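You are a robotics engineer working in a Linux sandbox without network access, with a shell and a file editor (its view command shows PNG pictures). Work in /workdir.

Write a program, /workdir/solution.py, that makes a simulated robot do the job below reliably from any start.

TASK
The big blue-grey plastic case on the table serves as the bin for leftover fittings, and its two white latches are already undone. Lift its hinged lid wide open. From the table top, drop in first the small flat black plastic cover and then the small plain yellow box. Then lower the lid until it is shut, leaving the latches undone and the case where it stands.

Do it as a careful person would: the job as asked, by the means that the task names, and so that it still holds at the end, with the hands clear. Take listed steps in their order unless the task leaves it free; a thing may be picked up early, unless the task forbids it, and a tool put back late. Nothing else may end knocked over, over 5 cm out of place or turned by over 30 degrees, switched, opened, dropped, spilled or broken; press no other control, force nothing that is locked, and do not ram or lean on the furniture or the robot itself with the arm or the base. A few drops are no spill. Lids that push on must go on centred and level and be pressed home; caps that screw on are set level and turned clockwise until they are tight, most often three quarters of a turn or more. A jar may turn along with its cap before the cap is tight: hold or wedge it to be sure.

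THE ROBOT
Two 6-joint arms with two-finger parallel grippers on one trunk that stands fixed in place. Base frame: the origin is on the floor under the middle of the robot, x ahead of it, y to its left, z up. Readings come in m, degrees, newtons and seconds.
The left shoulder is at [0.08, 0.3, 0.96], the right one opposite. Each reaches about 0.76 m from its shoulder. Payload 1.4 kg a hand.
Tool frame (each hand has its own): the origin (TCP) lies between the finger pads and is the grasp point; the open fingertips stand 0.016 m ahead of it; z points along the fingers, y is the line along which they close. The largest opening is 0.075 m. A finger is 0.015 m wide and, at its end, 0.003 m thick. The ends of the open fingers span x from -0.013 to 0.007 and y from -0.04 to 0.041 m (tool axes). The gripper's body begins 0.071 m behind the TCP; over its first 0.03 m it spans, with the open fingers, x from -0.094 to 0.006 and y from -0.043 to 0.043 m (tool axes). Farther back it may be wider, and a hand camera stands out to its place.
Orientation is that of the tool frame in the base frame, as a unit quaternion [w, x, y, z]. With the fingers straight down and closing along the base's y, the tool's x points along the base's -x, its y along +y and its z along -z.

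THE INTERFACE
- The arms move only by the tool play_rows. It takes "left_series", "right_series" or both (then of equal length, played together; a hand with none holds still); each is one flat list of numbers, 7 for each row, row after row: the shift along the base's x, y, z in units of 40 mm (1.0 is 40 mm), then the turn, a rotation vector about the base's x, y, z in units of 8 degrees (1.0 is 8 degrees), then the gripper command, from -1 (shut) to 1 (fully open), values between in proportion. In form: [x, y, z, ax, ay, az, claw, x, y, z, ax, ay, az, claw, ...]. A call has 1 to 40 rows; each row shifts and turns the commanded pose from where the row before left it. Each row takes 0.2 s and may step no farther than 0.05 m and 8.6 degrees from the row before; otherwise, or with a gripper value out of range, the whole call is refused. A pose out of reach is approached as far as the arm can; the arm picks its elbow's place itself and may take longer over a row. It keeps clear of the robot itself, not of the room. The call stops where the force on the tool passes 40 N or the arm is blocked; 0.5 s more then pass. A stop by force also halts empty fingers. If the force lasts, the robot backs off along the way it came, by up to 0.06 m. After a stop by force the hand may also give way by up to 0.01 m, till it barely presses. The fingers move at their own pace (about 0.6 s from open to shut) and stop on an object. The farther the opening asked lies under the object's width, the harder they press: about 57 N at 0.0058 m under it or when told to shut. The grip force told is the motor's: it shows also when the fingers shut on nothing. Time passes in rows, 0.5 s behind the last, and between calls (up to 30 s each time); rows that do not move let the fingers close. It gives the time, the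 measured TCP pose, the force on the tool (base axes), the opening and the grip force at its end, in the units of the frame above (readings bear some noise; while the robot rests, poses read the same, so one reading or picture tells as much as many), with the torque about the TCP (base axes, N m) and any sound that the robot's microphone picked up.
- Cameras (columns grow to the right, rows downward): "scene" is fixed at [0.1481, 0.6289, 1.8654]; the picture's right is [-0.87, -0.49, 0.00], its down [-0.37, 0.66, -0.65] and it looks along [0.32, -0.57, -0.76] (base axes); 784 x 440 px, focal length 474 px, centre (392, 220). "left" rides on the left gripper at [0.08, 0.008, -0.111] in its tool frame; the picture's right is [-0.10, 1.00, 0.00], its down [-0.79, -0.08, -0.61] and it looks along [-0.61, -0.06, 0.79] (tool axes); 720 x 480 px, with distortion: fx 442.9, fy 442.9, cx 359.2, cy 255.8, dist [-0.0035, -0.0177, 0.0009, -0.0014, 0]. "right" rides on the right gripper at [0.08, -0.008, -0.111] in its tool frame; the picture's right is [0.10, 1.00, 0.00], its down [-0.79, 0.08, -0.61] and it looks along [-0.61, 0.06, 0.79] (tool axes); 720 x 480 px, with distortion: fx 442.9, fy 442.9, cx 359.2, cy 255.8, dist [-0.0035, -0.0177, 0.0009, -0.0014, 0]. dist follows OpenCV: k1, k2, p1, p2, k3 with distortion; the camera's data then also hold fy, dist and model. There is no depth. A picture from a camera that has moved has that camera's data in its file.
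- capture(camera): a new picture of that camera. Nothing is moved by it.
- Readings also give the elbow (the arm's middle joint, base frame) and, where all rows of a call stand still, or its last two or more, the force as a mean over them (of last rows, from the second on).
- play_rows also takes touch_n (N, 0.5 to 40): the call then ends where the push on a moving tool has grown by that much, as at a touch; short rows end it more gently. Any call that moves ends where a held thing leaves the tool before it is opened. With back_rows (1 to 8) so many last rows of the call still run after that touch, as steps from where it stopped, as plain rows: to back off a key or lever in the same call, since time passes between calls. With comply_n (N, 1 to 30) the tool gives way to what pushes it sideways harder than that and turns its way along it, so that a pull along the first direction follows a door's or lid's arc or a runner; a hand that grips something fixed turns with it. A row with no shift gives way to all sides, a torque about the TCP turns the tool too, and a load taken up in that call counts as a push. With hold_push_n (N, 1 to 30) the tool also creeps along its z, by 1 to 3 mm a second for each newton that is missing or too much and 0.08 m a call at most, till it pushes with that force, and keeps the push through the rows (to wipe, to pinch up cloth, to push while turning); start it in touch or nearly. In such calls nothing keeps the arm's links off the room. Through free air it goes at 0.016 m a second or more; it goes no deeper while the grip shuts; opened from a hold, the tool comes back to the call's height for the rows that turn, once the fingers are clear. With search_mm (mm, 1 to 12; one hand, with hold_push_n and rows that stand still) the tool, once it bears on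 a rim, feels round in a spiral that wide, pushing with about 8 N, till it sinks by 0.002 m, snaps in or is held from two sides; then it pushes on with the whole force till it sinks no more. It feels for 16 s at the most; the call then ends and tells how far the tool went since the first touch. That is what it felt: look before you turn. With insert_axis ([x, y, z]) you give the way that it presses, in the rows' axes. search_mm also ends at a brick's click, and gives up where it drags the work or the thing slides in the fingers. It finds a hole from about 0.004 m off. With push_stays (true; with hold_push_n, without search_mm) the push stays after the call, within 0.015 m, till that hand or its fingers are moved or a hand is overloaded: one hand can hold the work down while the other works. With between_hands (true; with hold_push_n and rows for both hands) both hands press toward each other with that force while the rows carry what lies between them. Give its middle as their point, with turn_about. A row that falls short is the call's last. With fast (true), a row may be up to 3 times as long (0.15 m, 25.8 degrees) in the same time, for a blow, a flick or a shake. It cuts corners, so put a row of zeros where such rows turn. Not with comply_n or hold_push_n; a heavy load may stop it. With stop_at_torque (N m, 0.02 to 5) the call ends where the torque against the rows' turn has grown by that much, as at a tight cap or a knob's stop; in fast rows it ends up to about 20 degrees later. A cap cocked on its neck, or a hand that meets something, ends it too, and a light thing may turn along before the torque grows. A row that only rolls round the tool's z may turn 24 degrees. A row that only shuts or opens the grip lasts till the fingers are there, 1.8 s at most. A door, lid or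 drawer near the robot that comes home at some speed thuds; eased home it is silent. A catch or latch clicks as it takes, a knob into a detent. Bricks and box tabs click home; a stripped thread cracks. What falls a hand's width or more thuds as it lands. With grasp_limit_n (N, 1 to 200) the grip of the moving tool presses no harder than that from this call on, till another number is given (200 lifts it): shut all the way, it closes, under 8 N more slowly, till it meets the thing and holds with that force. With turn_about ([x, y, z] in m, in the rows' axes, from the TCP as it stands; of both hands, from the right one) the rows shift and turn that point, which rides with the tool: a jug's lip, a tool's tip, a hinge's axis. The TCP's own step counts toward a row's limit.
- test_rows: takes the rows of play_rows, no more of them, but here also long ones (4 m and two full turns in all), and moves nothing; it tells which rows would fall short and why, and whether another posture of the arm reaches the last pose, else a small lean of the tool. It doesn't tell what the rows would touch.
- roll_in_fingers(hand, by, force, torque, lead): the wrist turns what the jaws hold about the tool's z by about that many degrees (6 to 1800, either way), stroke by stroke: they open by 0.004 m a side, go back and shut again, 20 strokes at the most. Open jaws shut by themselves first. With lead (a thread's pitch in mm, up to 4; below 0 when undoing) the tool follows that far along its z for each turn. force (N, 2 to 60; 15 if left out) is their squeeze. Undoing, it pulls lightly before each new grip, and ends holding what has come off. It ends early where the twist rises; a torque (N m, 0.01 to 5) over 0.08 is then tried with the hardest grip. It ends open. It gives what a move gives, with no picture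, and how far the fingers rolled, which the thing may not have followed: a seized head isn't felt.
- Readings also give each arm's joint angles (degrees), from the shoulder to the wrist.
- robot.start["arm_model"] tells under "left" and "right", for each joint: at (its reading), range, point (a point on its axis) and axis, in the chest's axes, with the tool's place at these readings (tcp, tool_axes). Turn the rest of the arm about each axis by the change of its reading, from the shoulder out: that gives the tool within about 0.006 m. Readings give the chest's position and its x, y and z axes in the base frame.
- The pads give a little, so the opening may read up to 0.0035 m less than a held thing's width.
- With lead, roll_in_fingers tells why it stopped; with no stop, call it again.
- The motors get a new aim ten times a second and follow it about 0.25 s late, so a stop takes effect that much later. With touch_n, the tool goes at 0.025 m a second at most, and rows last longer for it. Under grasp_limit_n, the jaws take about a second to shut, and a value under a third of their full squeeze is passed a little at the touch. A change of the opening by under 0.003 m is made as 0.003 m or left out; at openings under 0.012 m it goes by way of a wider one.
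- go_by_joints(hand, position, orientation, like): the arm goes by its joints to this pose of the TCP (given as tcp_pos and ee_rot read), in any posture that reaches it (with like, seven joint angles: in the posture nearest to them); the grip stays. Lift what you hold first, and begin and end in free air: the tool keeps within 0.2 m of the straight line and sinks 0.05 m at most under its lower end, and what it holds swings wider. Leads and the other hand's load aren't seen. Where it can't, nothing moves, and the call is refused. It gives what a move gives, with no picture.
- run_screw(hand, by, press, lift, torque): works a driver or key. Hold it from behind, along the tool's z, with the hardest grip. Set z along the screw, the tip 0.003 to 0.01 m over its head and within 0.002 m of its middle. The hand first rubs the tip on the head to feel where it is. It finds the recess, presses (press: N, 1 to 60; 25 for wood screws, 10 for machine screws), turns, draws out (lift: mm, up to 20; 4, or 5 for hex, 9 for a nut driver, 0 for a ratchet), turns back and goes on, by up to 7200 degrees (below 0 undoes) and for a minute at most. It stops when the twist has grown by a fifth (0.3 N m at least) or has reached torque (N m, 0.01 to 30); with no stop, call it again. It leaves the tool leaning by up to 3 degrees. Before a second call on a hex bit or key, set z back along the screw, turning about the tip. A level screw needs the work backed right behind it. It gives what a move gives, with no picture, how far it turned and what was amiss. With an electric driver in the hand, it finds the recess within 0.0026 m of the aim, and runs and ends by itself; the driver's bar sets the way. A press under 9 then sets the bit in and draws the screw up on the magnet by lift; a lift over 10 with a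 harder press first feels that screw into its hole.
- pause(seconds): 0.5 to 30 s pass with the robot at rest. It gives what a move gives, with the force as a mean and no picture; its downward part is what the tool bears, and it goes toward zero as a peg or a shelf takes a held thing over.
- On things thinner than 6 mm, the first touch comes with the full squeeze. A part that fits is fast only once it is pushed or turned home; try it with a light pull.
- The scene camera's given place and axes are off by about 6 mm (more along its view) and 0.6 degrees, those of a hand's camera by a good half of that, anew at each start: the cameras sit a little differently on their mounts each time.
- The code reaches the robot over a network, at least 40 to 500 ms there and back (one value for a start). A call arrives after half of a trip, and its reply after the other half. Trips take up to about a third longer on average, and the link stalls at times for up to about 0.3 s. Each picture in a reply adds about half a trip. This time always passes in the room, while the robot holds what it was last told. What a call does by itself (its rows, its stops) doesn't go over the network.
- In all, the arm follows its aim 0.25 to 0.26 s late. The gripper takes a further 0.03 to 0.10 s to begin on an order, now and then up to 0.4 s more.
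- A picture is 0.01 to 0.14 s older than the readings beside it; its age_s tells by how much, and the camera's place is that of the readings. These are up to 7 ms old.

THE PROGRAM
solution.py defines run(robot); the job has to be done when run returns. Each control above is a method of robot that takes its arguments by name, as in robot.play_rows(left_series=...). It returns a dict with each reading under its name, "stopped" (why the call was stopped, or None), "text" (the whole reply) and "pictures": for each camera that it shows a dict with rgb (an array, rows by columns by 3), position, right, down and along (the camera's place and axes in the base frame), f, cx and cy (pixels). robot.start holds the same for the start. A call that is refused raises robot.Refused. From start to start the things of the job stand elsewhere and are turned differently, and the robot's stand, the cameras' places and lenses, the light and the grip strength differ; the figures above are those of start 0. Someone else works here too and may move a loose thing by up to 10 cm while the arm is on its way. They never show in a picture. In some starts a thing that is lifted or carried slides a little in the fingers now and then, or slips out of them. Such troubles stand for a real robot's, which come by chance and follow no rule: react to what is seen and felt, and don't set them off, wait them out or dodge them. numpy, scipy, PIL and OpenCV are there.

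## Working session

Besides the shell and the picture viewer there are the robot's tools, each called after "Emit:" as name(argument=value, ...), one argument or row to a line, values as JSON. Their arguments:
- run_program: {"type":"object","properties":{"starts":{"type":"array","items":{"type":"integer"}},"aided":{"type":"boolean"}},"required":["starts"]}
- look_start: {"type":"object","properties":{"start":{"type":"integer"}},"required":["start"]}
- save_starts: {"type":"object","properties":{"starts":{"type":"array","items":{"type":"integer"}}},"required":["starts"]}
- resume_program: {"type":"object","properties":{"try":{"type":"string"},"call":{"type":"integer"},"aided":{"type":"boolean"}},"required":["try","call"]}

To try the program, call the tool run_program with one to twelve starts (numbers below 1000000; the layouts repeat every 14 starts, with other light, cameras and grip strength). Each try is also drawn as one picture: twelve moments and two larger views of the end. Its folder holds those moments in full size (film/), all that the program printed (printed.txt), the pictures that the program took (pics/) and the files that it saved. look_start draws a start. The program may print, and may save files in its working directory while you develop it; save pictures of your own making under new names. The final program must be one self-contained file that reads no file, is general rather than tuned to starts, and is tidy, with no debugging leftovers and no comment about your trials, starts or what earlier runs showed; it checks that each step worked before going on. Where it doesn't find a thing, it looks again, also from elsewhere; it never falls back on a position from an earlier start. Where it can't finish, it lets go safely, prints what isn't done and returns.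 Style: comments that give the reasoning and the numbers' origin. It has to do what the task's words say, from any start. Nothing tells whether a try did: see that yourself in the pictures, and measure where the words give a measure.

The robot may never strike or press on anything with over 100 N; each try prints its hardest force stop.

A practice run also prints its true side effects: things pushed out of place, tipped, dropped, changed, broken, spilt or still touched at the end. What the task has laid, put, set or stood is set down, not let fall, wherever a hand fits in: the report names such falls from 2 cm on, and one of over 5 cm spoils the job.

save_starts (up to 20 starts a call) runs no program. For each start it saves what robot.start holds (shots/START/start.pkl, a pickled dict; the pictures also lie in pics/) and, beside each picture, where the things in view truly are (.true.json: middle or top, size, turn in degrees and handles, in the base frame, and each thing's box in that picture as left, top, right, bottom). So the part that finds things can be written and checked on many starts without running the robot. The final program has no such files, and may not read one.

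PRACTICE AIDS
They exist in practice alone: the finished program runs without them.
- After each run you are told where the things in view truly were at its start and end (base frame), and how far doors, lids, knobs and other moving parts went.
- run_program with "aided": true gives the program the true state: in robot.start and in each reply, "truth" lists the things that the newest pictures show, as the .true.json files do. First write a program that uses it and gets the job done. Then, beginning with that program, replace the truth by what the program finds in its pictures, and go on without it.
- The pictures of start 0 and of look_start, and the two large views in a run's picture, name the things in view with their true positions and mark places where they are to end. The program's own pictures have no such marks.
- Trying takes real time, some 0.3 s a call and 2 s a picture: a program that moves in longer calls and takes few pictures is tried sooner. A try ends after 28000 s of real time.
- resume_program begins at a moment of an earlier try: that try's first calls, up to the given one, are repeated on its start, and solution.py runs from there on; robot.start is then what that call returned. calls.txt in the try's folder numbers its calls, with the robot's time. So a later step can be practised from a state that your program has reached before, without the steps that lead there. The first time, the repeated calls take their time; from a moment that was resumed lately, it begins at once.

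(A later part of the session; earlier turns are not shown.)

Emit:
run_program(
  starts=[4063,4064,4065,4066,4067,4068,4069],
)

```text
start 4063: the program ran to its end; ended at 375 s after 153 calls; force stops 0; side effects: none; picture: runs/061_start4063/film.png
truly, at the start (base frame, m): hinge case lid middle [0.62, 0.159, 0.994], turned to -0.0 degrees (shut 0.0, open 100.0); stay cover middle [0.471, -0.137, 0.888], turned 161.0 degrees; hinge case middle [0.62, 0.16, 0.93], turned -30.0 degrees; bit box middle [0.46, -0.01, 0.919], turned -180.0 degrees; hinge case left latch middle [0.434, 0.057, 0.952], turned to 80.0 degrees (shut 0.0, open 80.0); socket parts drawer middle [0.574, 0.157, 0.749], slid to 0.0 (shut 0.0, open 0.372); hinge case right latch middle [0.624, -0.053, 0.952], turned to 80.0 degrees (shut 0.0, open 80.0); pipe bender lever middle [0.582, 0.592, 0.945], turned to 0.0 degrees (shut 0.0, open 100.0); small wall unit middle [0.46, -0.68, 0.725], turned -90.0 degrees; last length of the pipe in the bender middle [0.63, 0.574, 0.92], turned to 0.0 degrees (shut 0.0, open 30.0); breakers drawer middle [0.574, 0.612, 0.749], slid to 0.0 (shut 0.0, open 0.372)
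truly, at the end (base frame, m): hinge case lid middle [0.62, 0.16, 0.994], turned to -0.0 degrees (shut 0.0, open 100.0); hinge case middle [0.62, 0.16, 0.93], turned -30.0 degrees; pipe bender lever middle [0.582, 0.592, 0.945], turned to 0.0 degrees (shut 0.0, open 100.0); last length of the pipe in the bender middle [0.63, 0.574, 0.92], turned to 0.0 degrees (shut 0.0, open 30.0); fourth length of the pipe in the bender middle [0.63, 0.658, 0.92], turned to 0.0 degrees (shut 0.0, open 23.0); hinge case left latch middle [0.434, 0.058, 0.952], turned to 80.0 degrees (shut 0.0, open 80.0); third length of the pipe in the bender middle [0.63, 0.681, 0.92], turned to 0.0 degrees (shut 0.0, open 23.0)
truly, parts that move: hinge case lid turns from 0 (shut) to 100 (open) degrees: -0 at the start, -0 to 95.1 on the way, -0 at the end; hinge case left latch turns from 0 (shut) to 80 (open) degrees: 80 at the start, 80 to 80 on the way, 80 at the end; socket parts drawer slides from 0 (shut) to 372 (open) mm: 0 at the start, 0 to 0 on the way, 0 at the end; hinge case right latch turns from 0 (shut) to 80 (open) degrees: 80 at the start, 80 to 80 on the way, 80 at the end; pipe bender lever turns from 0 (shut) to 100 (open) degrees: 0 at the start, 0 to 0 on the way, 0 at the end; last length of the pipe in the bender turns from 0 (shut) to 30 (open) degrees: 0 at the start, 0 to 0 on the way, 0 at the end; breakers drawer slides from 0 (shut) to 372 (open) mm: 0 at the start, 0 to 0 on the way, 0 at the end; fourth length of the pipe in the bender turns from 0 (shut) to 23 (open) degrees: 0 at the start, 0 to 0 on the way, 0 at the end
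Done: the cover and the box are in the case, and its lid is shut.

start 4064: the program ran to its end; ended at 365 s after 147 calls; force stops 0; side effects: none; picture: runs/061_start4064/film.png
truly, at the start (base frame, m): hinge case lid middle [0.57, 0.109, 0.994], turned to -0.0 degrees (shut 0.0, open 100.0); stay cover middle [0.404, -0.172, 0.888], turned -165.0 degrees; hinge case middle [0.57, 0.11, 0.93], turned -30.0 degrees; bit box middle [0.41, -0.06, 0.919], turned -180.0 degrees; hinge case right latch middle [0.574, -0.103, 0.952], turned to 80.0 degrees (shut 0.0, open 80.0); hinge case left latch middle [0.384, 0.007, 0.952], turned to 80.0 degrees (shut 0.0, open 80.0); socket parts drawer middle [0.524, 0.107, 0.749], slid to 0.0 (shut 0.0, open 0.372); pipe bender lever middle [0.532, 0.542, 0.945], turned to 0.0 degrees (shut 0.0, open 100.0); last length of the pipe in the bender middle [0.58, 0.524, 0.92], turned to 0.0 degrees (shut 0.0, open 30.0); breakers drawer middle [0.524, 0.562, 0.749], slid to 0.0 (shut 0.0, open 0.372); fourth length of the pipe in the bender middle [0.58, 0.608, 0.92], turned to 0.0 degrees (shut 0.0, open 23.0); third length of the pipe in the bender middle [0.58, 0.631, 0.92], turned to 0.0 degrees (shut 0.0, open 23.0)
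truly, at the end (base frame, m): hinge case lid middle [0.57, 0.109, 0.994], turned to -0.0 degrees (shut 0.0, open 100.0); hinge case middle [0.57, 0.11, 0.93], turned -30.0 degrees; pipe bender lever middle [0.532, 0.542, 0.945], turned to 0.0 degrees (shut 0.0, open 100.0); last length of the pipe in the bender middle [0.58, 0.524, 0.92], turned to 0.0 degrees (shut 0.0, open 30.0); fourth length of the pipe in the bender middle [0.58, 0.608, 0.92], turned to 0.0 degrees (shut 0.0, open 23.0); third length of the pipe in the bender middle [0.58, 0.631, 0.92], turned to 0.0 degrees (shut 0.0, open 23.0); breakers drawer middle [0.524, 0.562, 0.749], slid to 0.0 (shut 0.0, open 0.372)
truly, parts that move: hinge case lid turns from 0 (shut) to 100 (open) degrees: -0 at the start, -0 to 95 on the way, -0 at the end; hinge case right latch turns from 0 (shut) to 80 (open) degrees: 80 at the start, 80 to 80 on the way, 80 at the end; hinge case left latch turns from 0 (shut) to 80 (open) degrees: 80 at the start, 80 to 80 on the way, 80 at the end; socket parts drawer slides from 0 (shut) to 372 (open) mm: 0 at the start, 0 to 0 on the way, 0 at the end; pipe bender lever turns from 0 (shut) to 100 (open) degrees: 0 at the start, 0 to 0 on the way, 0 at the end; last length of the pipe in the bender turns from 0 (shut) to 30 (open) degrees: 0 at the start, 0 to 0 on the way, 0 at the end; breakers drawer slides from 0 (shut) to 372 (open) mm: 0 at the start, 0 to 0 on the way, 0 at the end; fourth length of the pipe in the bender turns from 0 (shut) to 23 (open) degrees: 0 at the start, 0 to 0 on the way, 0 at the end
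Done: the cover and the box are in the case, and its lid is shut.

start 4065: the program ran to its end; ended at 436 s after 172 calls; force stops 0; side effects: none; picture: runs/061_start4065/film.png
truly, at the start (base frame, m): hinge case lid middle [0.57, 0.109, 0.994], turned to -0.0 degrees (shut 0.0, open 100.0); stay cover middle [0.553, -0.163, 0.888], turned -30.0 degrees; hinge case middle [0.57, 0.11, 0.93], turned -30.0 degrees; bit box middle [0.41, -0.06, 0.919], turned -180.0 degrees; hinge case right latch middle [0.574, -0.103, 0.952], turned to 80.0 degrees (shut 0.0, open 80.0); hinge case left latch middle [0.384, 0.007, 0.952], turned to 80.0 degrees (shut 0.0, open 80.0); socket parts drawer middle [0.524, 0.107, 0.749], slid to 0.0 (shut 0.0, open 0.372); pipe bender lever middle [0.532, 0.542, 0.945], turned to 0.0 degrees (shut 0.0, open 100.0); last length of the pipe in the bender middle [0.58, 0.524, 0.92], turned to 0.0 degrees (shut 0.0, open 30.0); breakers drawer middle [0.524, 0.562, 0.749], slid to 0.0 (shut 0.0, open 0.372); insulating tape middle [0.79, -0.11, 0.889], turned -90.0 degrees; pipe bender roller middle [0.556, 0.66, 0.92], turned to 0.0 degrees (shut 0.0, open 360.0)
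truly, at the end (base frame, m): hinge case lid middle [0.57, 0.109, 0.994], turned to -0.0 degrees (shut 0.0, open 100.0); hinge case middle [0.57, 0.11, 0.93], turned -30.0 degrees; pipe bender lever middle [0.532, 0.542, 0.945], turned to 0.0 degrees (shut 0.0, open 100.0); last length of the pipe in the bender middle [0.58, 0.524, 0.92], turned to 0.0 degrees (shut 0.0, open 30.0); pipe bender roller middle [0.556, 0.66, 0.92], turned to 0.0 degrees (shut 0.0, open 360.0); breakers drawer middle [0.524, 0.562, 0.749], slid to 0.0 (shut 0.0, open 0.372)
truly, parts that move: hinge case lid turns from 0 (shut) to 100 (open) degrees: -0 at the start, -0 to 97.7 on the way, -0 at the end; hinge case right latch turns from 0 (shut) to 80 (open) degrees: 80 at the start, 80 to 80 on the way, 80 at the end; hinge case left latch turns from 0 (shut) to 80 (open) degrees: 80 at the start, 80 to 80 on the way, 80 at the end; socket parts drawer slides from 0 (shut) to 372 (open) mm: 0 at the start, 0 to 0 on the way, 0 at the end; pipe bender lever turns from 0 (shut) to 100 (open) degrees: 0 at the start, 0 to 0 on the way, 0 at the end; last length of the pipe in the bender turns from 0 (shut) to 30 (open) degrees: 0 at the start, 0 to 0 on the way, 0 at the end; breakers drawer slides from 0 (shut) to 372 (open) mm: 0 at the start, 0 to 0 on the way, 0 at the end; pipe bender roller turns from 0 (shut) to 360 (open) degrees: 0 at the start, 0 to 0 on the way, 0 at the end
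Done: the cover and the box are in the case, and its lid is shut.

start 4066: the program ran to its end; ended at 380 s after 156 calls; force stops 0; side effects: none; picture: runs/061_start4066/film.png
truly, at the start (base frame, m): hinge case lid middle [0.57, 0.159, 0.994], turned to -0.0 degrees (shut 0.0, open 100.0); stay cover middle [0.488, -0.119, 0.888], turned -14.0 degrees; hinge case middle [0.57, 0.16, 0.93], turned -30.0 degrees; bit box middle [0.41, -0.01, 0.919], turned -180.0 degrees; hinge case right latch middle [0.574, -0.053, 0.952], turned to 80.0 degrees (shut 0.0, open 80.0); pipe bender lever middle [0.532, 0.592, 0.945], turned to 0.0 degrees (shut 0.0, open 100.0); hinge case left latch middle [0.384, 0.057, 0.952], turned to 80.0 degrees (shut 0.0, open 80.0); socket parts drawer middle [0.524, 0.157, 0.749], slid to 0.0 (shut 0.0, open 0.372); last length of the pipe in the bender middle [0.58, 0.574, 0.92], turned to 0.0 degrees (shut 0.0, open 30.0); breakers drawer middle [0.524, 0.612, 0.749], slid to 0.0 (shut 0.0, open 0.372); fourth length of the pipe in the bender middle [0.58, 0.658, 0.92], turned to 0.0 degrees (shut 0.0, open 23.0); small wall unit middle [0.41, -0.68, 0.725], turned -90.0 degrees; third length of the pipe in the bender middle [0.58, 0.681, 0.92], turned to 0.0 degrees (shut 0.0, open 23.0); second length of the pipe in the bender middle [0.58, 0.705, 0.92], turned to 0.0 degrees (shut 0.0, open 23.0)
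truly, at the end (base frame, m): hinge case lid middle [0.57, 0.159, 0.994], turned to -0.0 degrees (shut 0.0, open 100.0); hinge case middle [0.57, 0.16, 0.93], turned -30.0 degrees; pipe bender lever middle [0.532, 0.592, 0.945], turned to 0.0 degrees (shut 0.0, open 100.0); last length of the pipe in the bender middle [0.58, 0.574, 0.92], turned to 0.0 degrees (shut 0.0, open 30.0); fourth length of the pipe in the bender middle [0.58, 0.658, 0.92], turned to 0.0 degrees (shut 0.0, open 23.0); third length of the pipe in the bender middle [0.58, 0.681, 0.92], turned to 0.0 degrees (shut 0.0, open 23.0); second length of the pipe in the bender middle [0.58, 0.705, 0.92], turned to 0.0 degrees (shut 0.0, open 23.0); hinge case left latch middle [0.384, 0.058, 0.952], turned to 80.0 degrees (shut 0.0, open 80.0); small wall unit middle [0.41, -0.68, 0.725], turned -90.0 degrees
truly, parts that move: hinge case lid turns from 0 (shut) to 100 (open) degrees: -0 at the start, -0 to 97.2 on the way, -0 at the end; hinge case right latch turns from 0 (shut) to 80 (open) degrees: 80 at the start, 80 to 80 on the way, 80 at the end; pipe bender lever turns from 0 (shut) to 100 (open) degrees: 0 at the start, 0 to 0 on the way, 0 at the end; hinge case left latch turns from 0 (shut) to 80 (open) degrees: 80 at the start, 80 to 80 on the way, 80 at the end; socket parts drawer slides from 0 (shut) to 372 (open) mm: 0 at the start, 0 to 0 on the way, 0 at the end; last length of the pipe in the bender turns from 0 (shut) to 30 (open) degrees: 0 at the start, 0 to 0 on the way, 0 at the end; breakers drawer slides from 0 (shut) to 372 (open) mm: 0 at the start, 0 to 0 on the way, 0 at the end; fourth length of the pipe in the bender turns from 0 (shut) to 23 (open) degrees: 0 at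 the start, 0 to 0 on the way, 0 at the end
Done: the cover and the box are in the case, and its lid is shut.

start 4067: the program ran to its end; ended at 455 s after 178 calls; force stops 0; side effects: none; picture: runs/061_start4067/film.png
truly, at the start (base frame, m): hinge case lid middle [0.57, 0.159, 0.994], turned to -0.0 degrees (shut 0.0, open 100.0); stay cover middle [0.503, -0.121, 0.888], turned 116.0 degrees; hinge case middle [0.57, 0.16, 0.93], turned -30.0 degrees; bit box middle [0.41, -0.01, 0.919], turned -180.0 degrees; hinge case right latch middle [0.574, -0.053, 0.952], turned to 80.0 degrees (shut 0.0, open 80.0); pipe bender lever middle [0.532, 0.592, 0.945], turned to 0.0 degrees (shut 0.0, open 100.0); hinge case left latch middle [0.384, 0.057, 0.952], turned to 80.0 degrees (shut 0.0, open 80.0); socket parts drawer middle [0.524, 0.157, 0.749], slid to 0.0 (shut 0.0, open 0.372); last length of the pipe in the bender middle [0.58, 0.574, 0.92], turned to 0.0 degrees (shut 0.0, open 30.0); breakers drawer middle [0.524, 0.612, 0.749], slid to 0.0 (shut 0.0, open 0.372); fourth length of the pipe in the bender middle [0.58, 0.658, 0.92], turned to 0.0 degrees (shut 0.0, open 23.0); small wall unit middle [0.41, -0.68, 0.725], turned -90.0 degrees; third length of the pipe in the bender middle [0.58, 0.681, 0.92], turned to 0.0 degrees (shut 0.0, open 23.0); second length of the pipe in the bender middle [0.58, 0.705, 0.92], turned to 0.0 degrees (shut 0.0, open 23.0)
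truly, at the end (base frame, m): hinge case lid middle [0.57, 0.16, 0.994], turned to -0.0 degrees (shut 0.0, open 100.0); hinge case middle [0.57, 0.16, 0.93], turned -30.0 degrees; pipe bender lever middle [0.532, 0.592, 0.945], turned to 0.0 degrees (shut 0.0, open 100.0); last length of the pipe in the bender middle [0.58, 0.574, 0.92], turned to 0.0 degrees (shut 0.0, open 30.0); fourth length of the pipe in the bender middle [0.58, 0.658, 0.92], turned to 0.0 degrees (shut 0.0, open 23.0); third length of the pipe in the bender middle [0.58, 0.681, 0.92], turned to 0.0 degrees (shut 0.0, open 23.0); second length of the pipe in the bender middle [0.58, 0.705, 0.92], turned to 0.0 degrees (shut 0.0, open 23.0); hinge case left latch middle [0.384, 0.058, 0.952], turned to 80.0 degrees (shut 0.0, open 80.0); small wall unit middle [0.41, -0.68, 0.725], turned -90.0 degrees
truly, parts that move: hinge case lid turns from 0 (shut) to 100 (open) degrees: -0 at the start, -0 to 96.6 on the way, -0 at the end; hinge case right latch turns from 0 (shut) to 80 (open) degrees: 80 at the start, 80 to 80 on the way, 80 at the end; pipe bender lever turns from 0 (shut) to 100 (open) degrees: 0 at the start, 0 to 0 on the way, 0 at the end; hinge case left latch turns from 0 (shut) to 80 (open) degrees: 80 at the start, 80 to 80 on the way, 80 at the end; socket parts drawer slides from 0 (shut) to 372 (open) mm: 0 at the start, 0 to 0 on the way, 0 at the end; last length of the pipe in the bender turns from 0 (shut) to 30 (open) degrees: 0 at the start, 0 to 0 on the way, 0 at the end; breakers drawer slides from 0 (shut) to 372 (open) mm: 0 at the start, 0 to 0 on the way, 0 at the end; fourth length of the pipe in the bender turns from 0 (shut) to 23 (open) degrees: 0 at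 the start, 0 to 0 on the way, 0 at the end
Done: the cover and the box are in the case, and its lid is shut.

start 4068: the program ran to its end; ended at 385 s after 152 calls; force stops 0; side effects: none; picture: runs/061_start4068/film.png
truly, at the start (base frame, m): hinge case lid middle [0.57, 0.159, 0.994], turned to -0.0 degrees (shut 0.0, open 100.0); stay cover middle [0.453, -0.125, 0.888], turned 15.0 degrees; hinge case middle [0.57, 0.16, 0.93], turned -30.0 degrees; bit box middle [0.41, -0.01, 0.919], turned -180.0 degrees; hinge case right latch middle [0.574, -0.053, 0.952], turned to 80.0 degrees (shut 0.0, open 80.0); pipe bender lever middle [0.532, 0.592, 0.945], turned to 0.0 degrees (shut 0.0, open 100.0); hinge case left latch middle [0.384, 0.057, 0.952], turned to 80.0 degrees (shut 0.0, open 80.0); socket parts drawer middle [0.524, 0.157, 0.749], slid to 0.0 (shut 0.0, open 0.372); last length of the pipe in the bender middle [0.58, 0.574, 0.92], turned to 0.0 degrees (shut 0.0, open 30.0); breakers drawer middle [0.524, 0.612, 0.749], slid to 0.0 (shut 0.0, open 0.372); fourth length of the pipe in the bender middle [0.58, 0.658, 0.92], turned to 0.0 degrees (shut 0.0, open 23.0); small wall unit middle [0.41, -0.68, 0.725], turned -90.0 degrees; pipe bender roller middle [0.556, 0.71, 0.92], turned to 0.0 degrees (shut 0.0, open 360.0); second length of the pipe in the bender middle [0.58, 0.705, 0.92], turned to 0.0 degrees (shut 0.0, open 23.0)
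truly, at the end (base frame, m): hinge case lid middle [0.572, 0.159, 0.994], turned to -0.0 degrees (shut 0.0, open 100.0); hinge case middle [0.572, 0.159, 0.93], turned -30.0 degrees; pipe bender lever middle [0.532, 0.592, 0.945], turned to 0.0 degrees (shut 0.0, open 100.0); last length of the pipe in the bender middle [0.58, 0.574, 0.92], turned to 0.0 degrees (shut 0.0, open 30.0); fourth length of the pipe in the bender middle [0.58, 0.658, 0.92], turned to 0.0 degrees (shut 0.0, open 23.0); pipe bender roller middle [0.556, 0.71, 0.92], turned to 0.0 degrees (shut 0.0, open 360.0); second length of the pipe in the bender middle [0.58, 0.705, 0.92], turned to 0.0 degrees (shut 0.0, open 23.0); hinge case left latch middle [0.386, 0.057, 0.952], turned to 80.0 degrees (shut 0.0, open 80.0); first length of the pipe in the bender middle [0.58, 0.728, 0.92], turned to 0.0 degrees (shut 0.0, open 12.0); small wall unit middle [0.41, -0.68, 0.725], turned -90.0 degrees
truly, parts that move: hinge case lid turns from 0 (shut) to 100 (open) degrees: -0 at the start, -0 to 96.2 on the way, -0 at the end; hinge case right latch turns from 0 (shut) to 80 (open) degrees: 80 at the start, 80 to 80 on the way, 80 at the end; pipe bender lever turns from 0 (shut) to 100 (open) degrees: 0 at the start, 0 to 0 on the way, 0 at the end; hinge case left latch turns from 0 (shut) to 80 (open) degrees: 80 at the start, 80 to 80 on the way, 80 at the end; socket parts drawer slides from 0 (shut) to 372 (open) mm: 0 at the start, 0 to 0 on the way, 0 at the end; last length of the pipe in the bender turns from 0 (shut) to 30 (open) degrees: 0 at the start, 0 to 0 on the way, 0 at the end; breakers drawer slides from 0 (shut) to 372 (open) mm: 0 at the start, 0 to 0 on the way, 0 at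 the end; fourth length of the pipe in the bender turns from 0 (shut) to 23 (open) degrees: 0 at the start, 0 to 0 on the way, 0 at the end
Done: the cover and the box are in the case, and its lid is shut.

start 4069: the program ran to its end; ended at 392 s after 154 calls; force stops 0; side effects: none; picture: runs/061_start4069/film.png
truly, at the start (base frame, m): hinge case lid middle [0.57, 0.159, 0.994], turned to -0.0 degrees (shut 0.0, open 100.0); stay cover middle [0.496, -0.117, 0.888], turned -162.0 degrees; hinge case middle [0.57, 0.16, 0.93], turned -30.0 degrees; bit box middle [0.41, -0.01, 0.919], turned -180.0 degrees; hinge case right latch middle [0.574, -0.053, 0.952], turned to 80.0 degrees (shut 0.0, open 80.0); pipe bender lever middle [0.532, 0.592, 0.945], turned to 0.0 degrees (shut 0.0, open 100.0); hinge case left latch middle [0.384, 0.057, 0.952], turned to 80.0 degrees (shut 0.0, open 80.0); socket parts drawer middle [0.524, 0.157, 0.749], slid to 0.0 (shut 0.0, open 0.372); last length of the pipe in the bender middle [0.58, 0.574, 0.92], turned to 0.0 degrees (shut 0.0, open 30.0); breakers drawer middle [0.524, 0.612, 0.749], slid to 0.0 (shut 0.0, open 0.372); fourth length of the pipe in the bender middle [0.58, 0.658, 0.92], turned to 0.0 degrees (shut 0.0, open 23.0); small wall unit middle [0.41, -0.68, 0.725], turned -90.0 degrees
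truly, at the end (base frame, m): hinge case lid middle [0.57, 0.159, 0.994], turned to -0.0 degrees (shut 0.0, open 100.0); hinge case middle [0.57, 0.16, 0.93], turned -30.0 degrees; pipe bender lever middle [0.532, 0.592, 0.945], turned to 0.0 degrees (shut 0.0, open 100.0); last length of the pipe in the bender middle [0.58, 0.574, 0.92], turned to 0.0 degrees (shut 0.0, open 30.0); fourth length of the pipe in the bender middle [0.58, 0.658, 0.92], turned to 0.0 degrees (shut 0.0, open 23.0); hinge case left latch middle [0.384, 0.058, 0.952], turned to 80.0 degrees (shut 0.0, open 80.0); small wall unit middle [0.41, -0.68, 0.725], turned -90.0 degrees
truly, parts that move: hinge case lid turns from 0 (shut) to 100 (open) degrees: -0 at the start, -0 to 97.4 on the way, -0 at the end; hinge case right latch turns from 0 (shut) to 80 (open) degrees: 80 at the start, 80 to 80 on the way, 80 at the end; pipe bender lever turns from 0 (shut) to 100 (open) degrees: 0 at the start, 0 to 0 on the way, 0 at the end; hinge case left latch turns from 0 (shut) to 80 (open) degrees: 80 at the start, 80 to 80 on the way, 80 at the end; socket parts drawer slides from 0 (shut) to 372 (open) mm: 0 at the start, 0 to 0 on the way, 0 at the end; last length of the pipe in the bender turns from 0 (shut) to 30 (open) degrees: 0 at the start, 0 to 0 on the way, 0 at the end; breakers drawer slides from 0 (shut) to 372 (open) mm: 0 at the start, 0 to 0 on the way, 0 at the end; fourth length of the pipe in the bender turns from 0 (shut) to 23 (open) degrees: 0 at the start, 0 to 0 on the way, 0 at the end
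Done: the cover and the box are in the case, and its lid is shut.
```

```bash
cd /workdir && cat dev/landed.py; python3 dev/landed.py runs/060_start* runs/061_start*
```

```text
# contact sheet: the left hand's last view into the open case in each run
import sys,glob,os,cv2,numpy as np
def pic(run):
    ls=sorted(glob.glob(run+'/pics/*_left.png'))
    return ls[-1] if len(ls)>3 else None
ims=[]
for run in sys.argv[1:]:
    p=pic(run)
    if not p: continue
    im=cv2.imread(p)[0:270,120:720]
    im=cv2.resize(im,None,fx=.65,fy=.65,interpolation=cv2.INTER_AREA)
    cv2.putText(im,os.path.basename(run)[9:],(3,170),0,.5,(0,0,255),2); ims.append(im)
while len(ims)%4: ims.append(0*ims[0])
cv2.imwrite('dev/z.png',np.vstack([np.hstack(ims[i:i+4]) for i in range(0,len(ims),4)]))
```

View /workdir/dev/z.png

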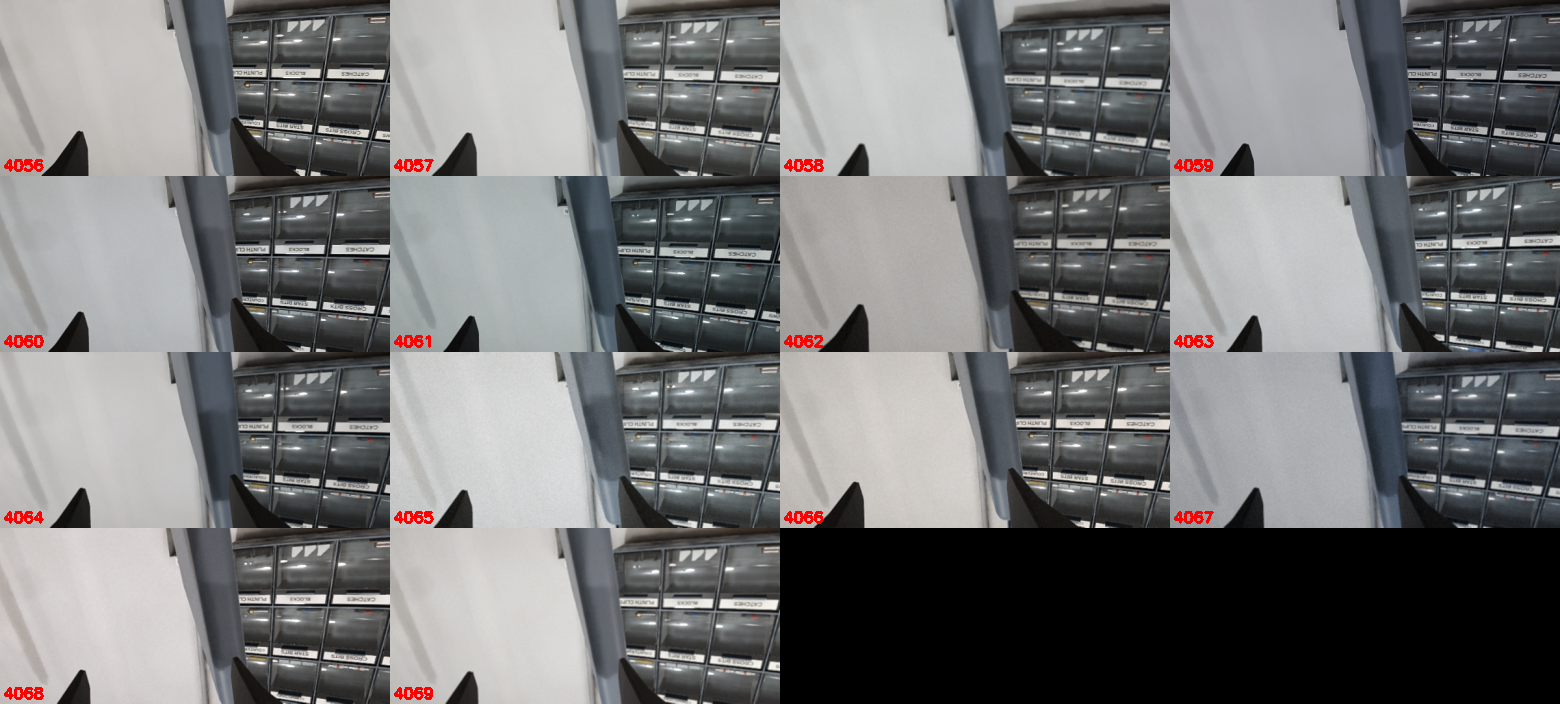

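```bash
cd /workdir && sed -i 's/return ls\[-1\] if/return ls[-2] if/' dev/landed.py && sed -i 's/im=cv2.imread(p)\[0:270,120:720\]/im=(255*(cv2.imread(p)[0:270,120:720]\/255)**0.6).astype(np.uint8)/; s/fx=.65,fy=.65/fx=.75,fy=.75/' dev/landed.py && python3 dev/landed.py runs/060_start* runs/061_start*
```

```text
(no output)
```

View /workdir/dev/z.png

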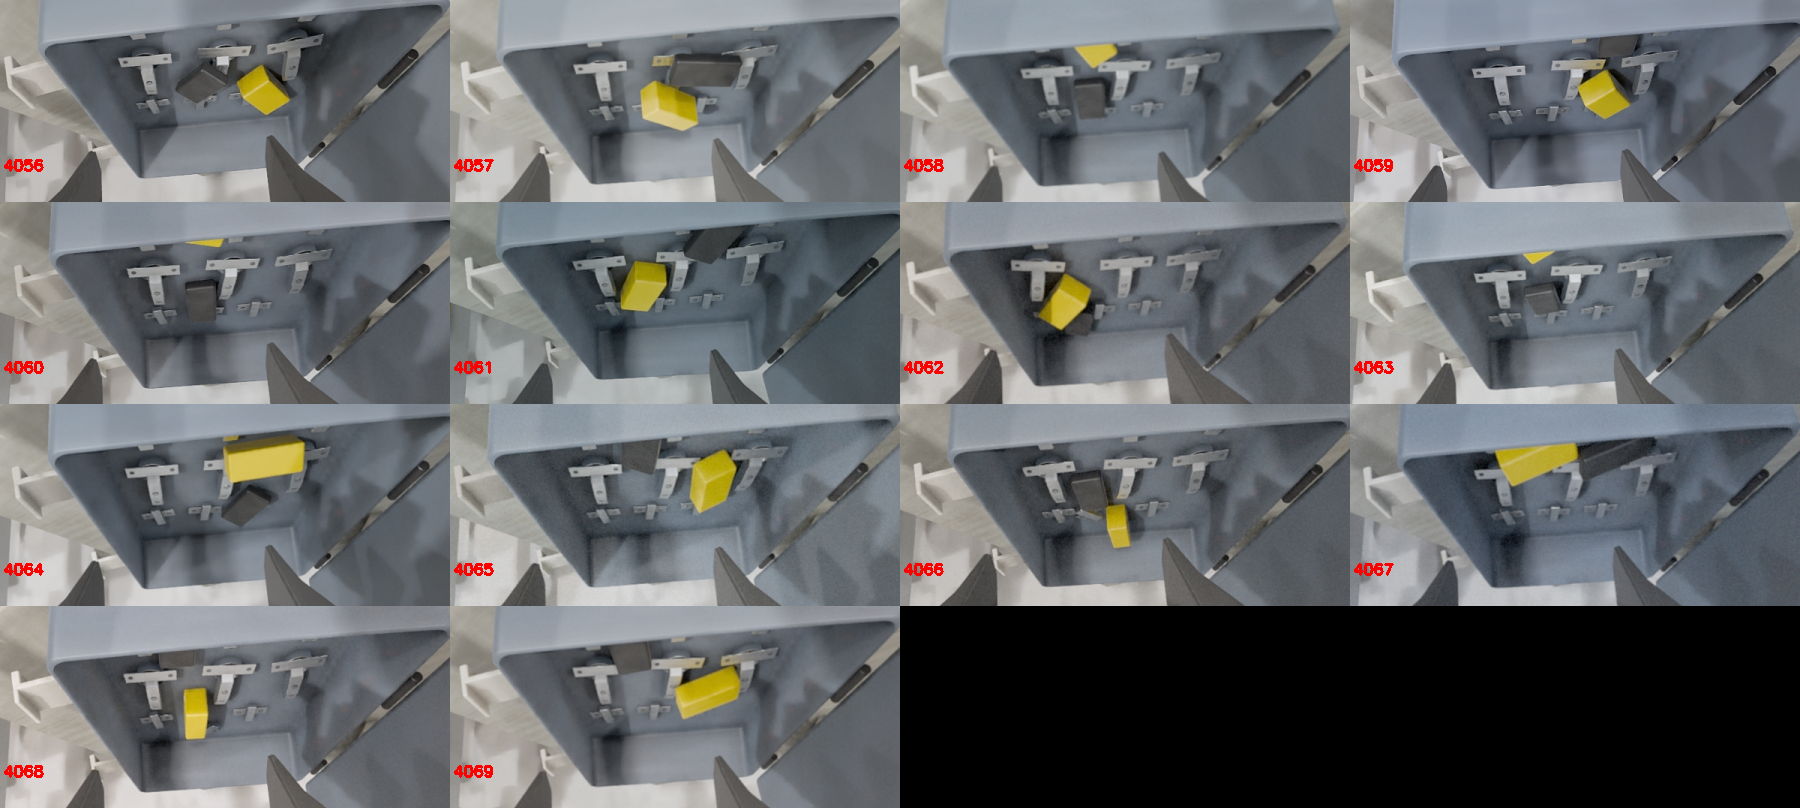

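```bash
cd /workdir && md5sum solution.py runs/060_start4056/solution.py runs/061_start4069/solution.py && cp solution.py old/final_69b02978.py && grep -nE "[^_]open\(|pickle|truth|imwrite|FORCE|import os|json" solution.py; python3 -m pyflakes solution.py 2>/dev/null; wc -l solution.py
```

```text
69b029783c2a46eb01b7baef8c6c08a6  solution.py
69b029783c2a46eb01b7baef8c6c08a6  runs/060_start4056/solution.py
69b029783c2a46eb01b7baef8c6c08a6  runs/061_start4069/solution.py
1509 solution.py
```

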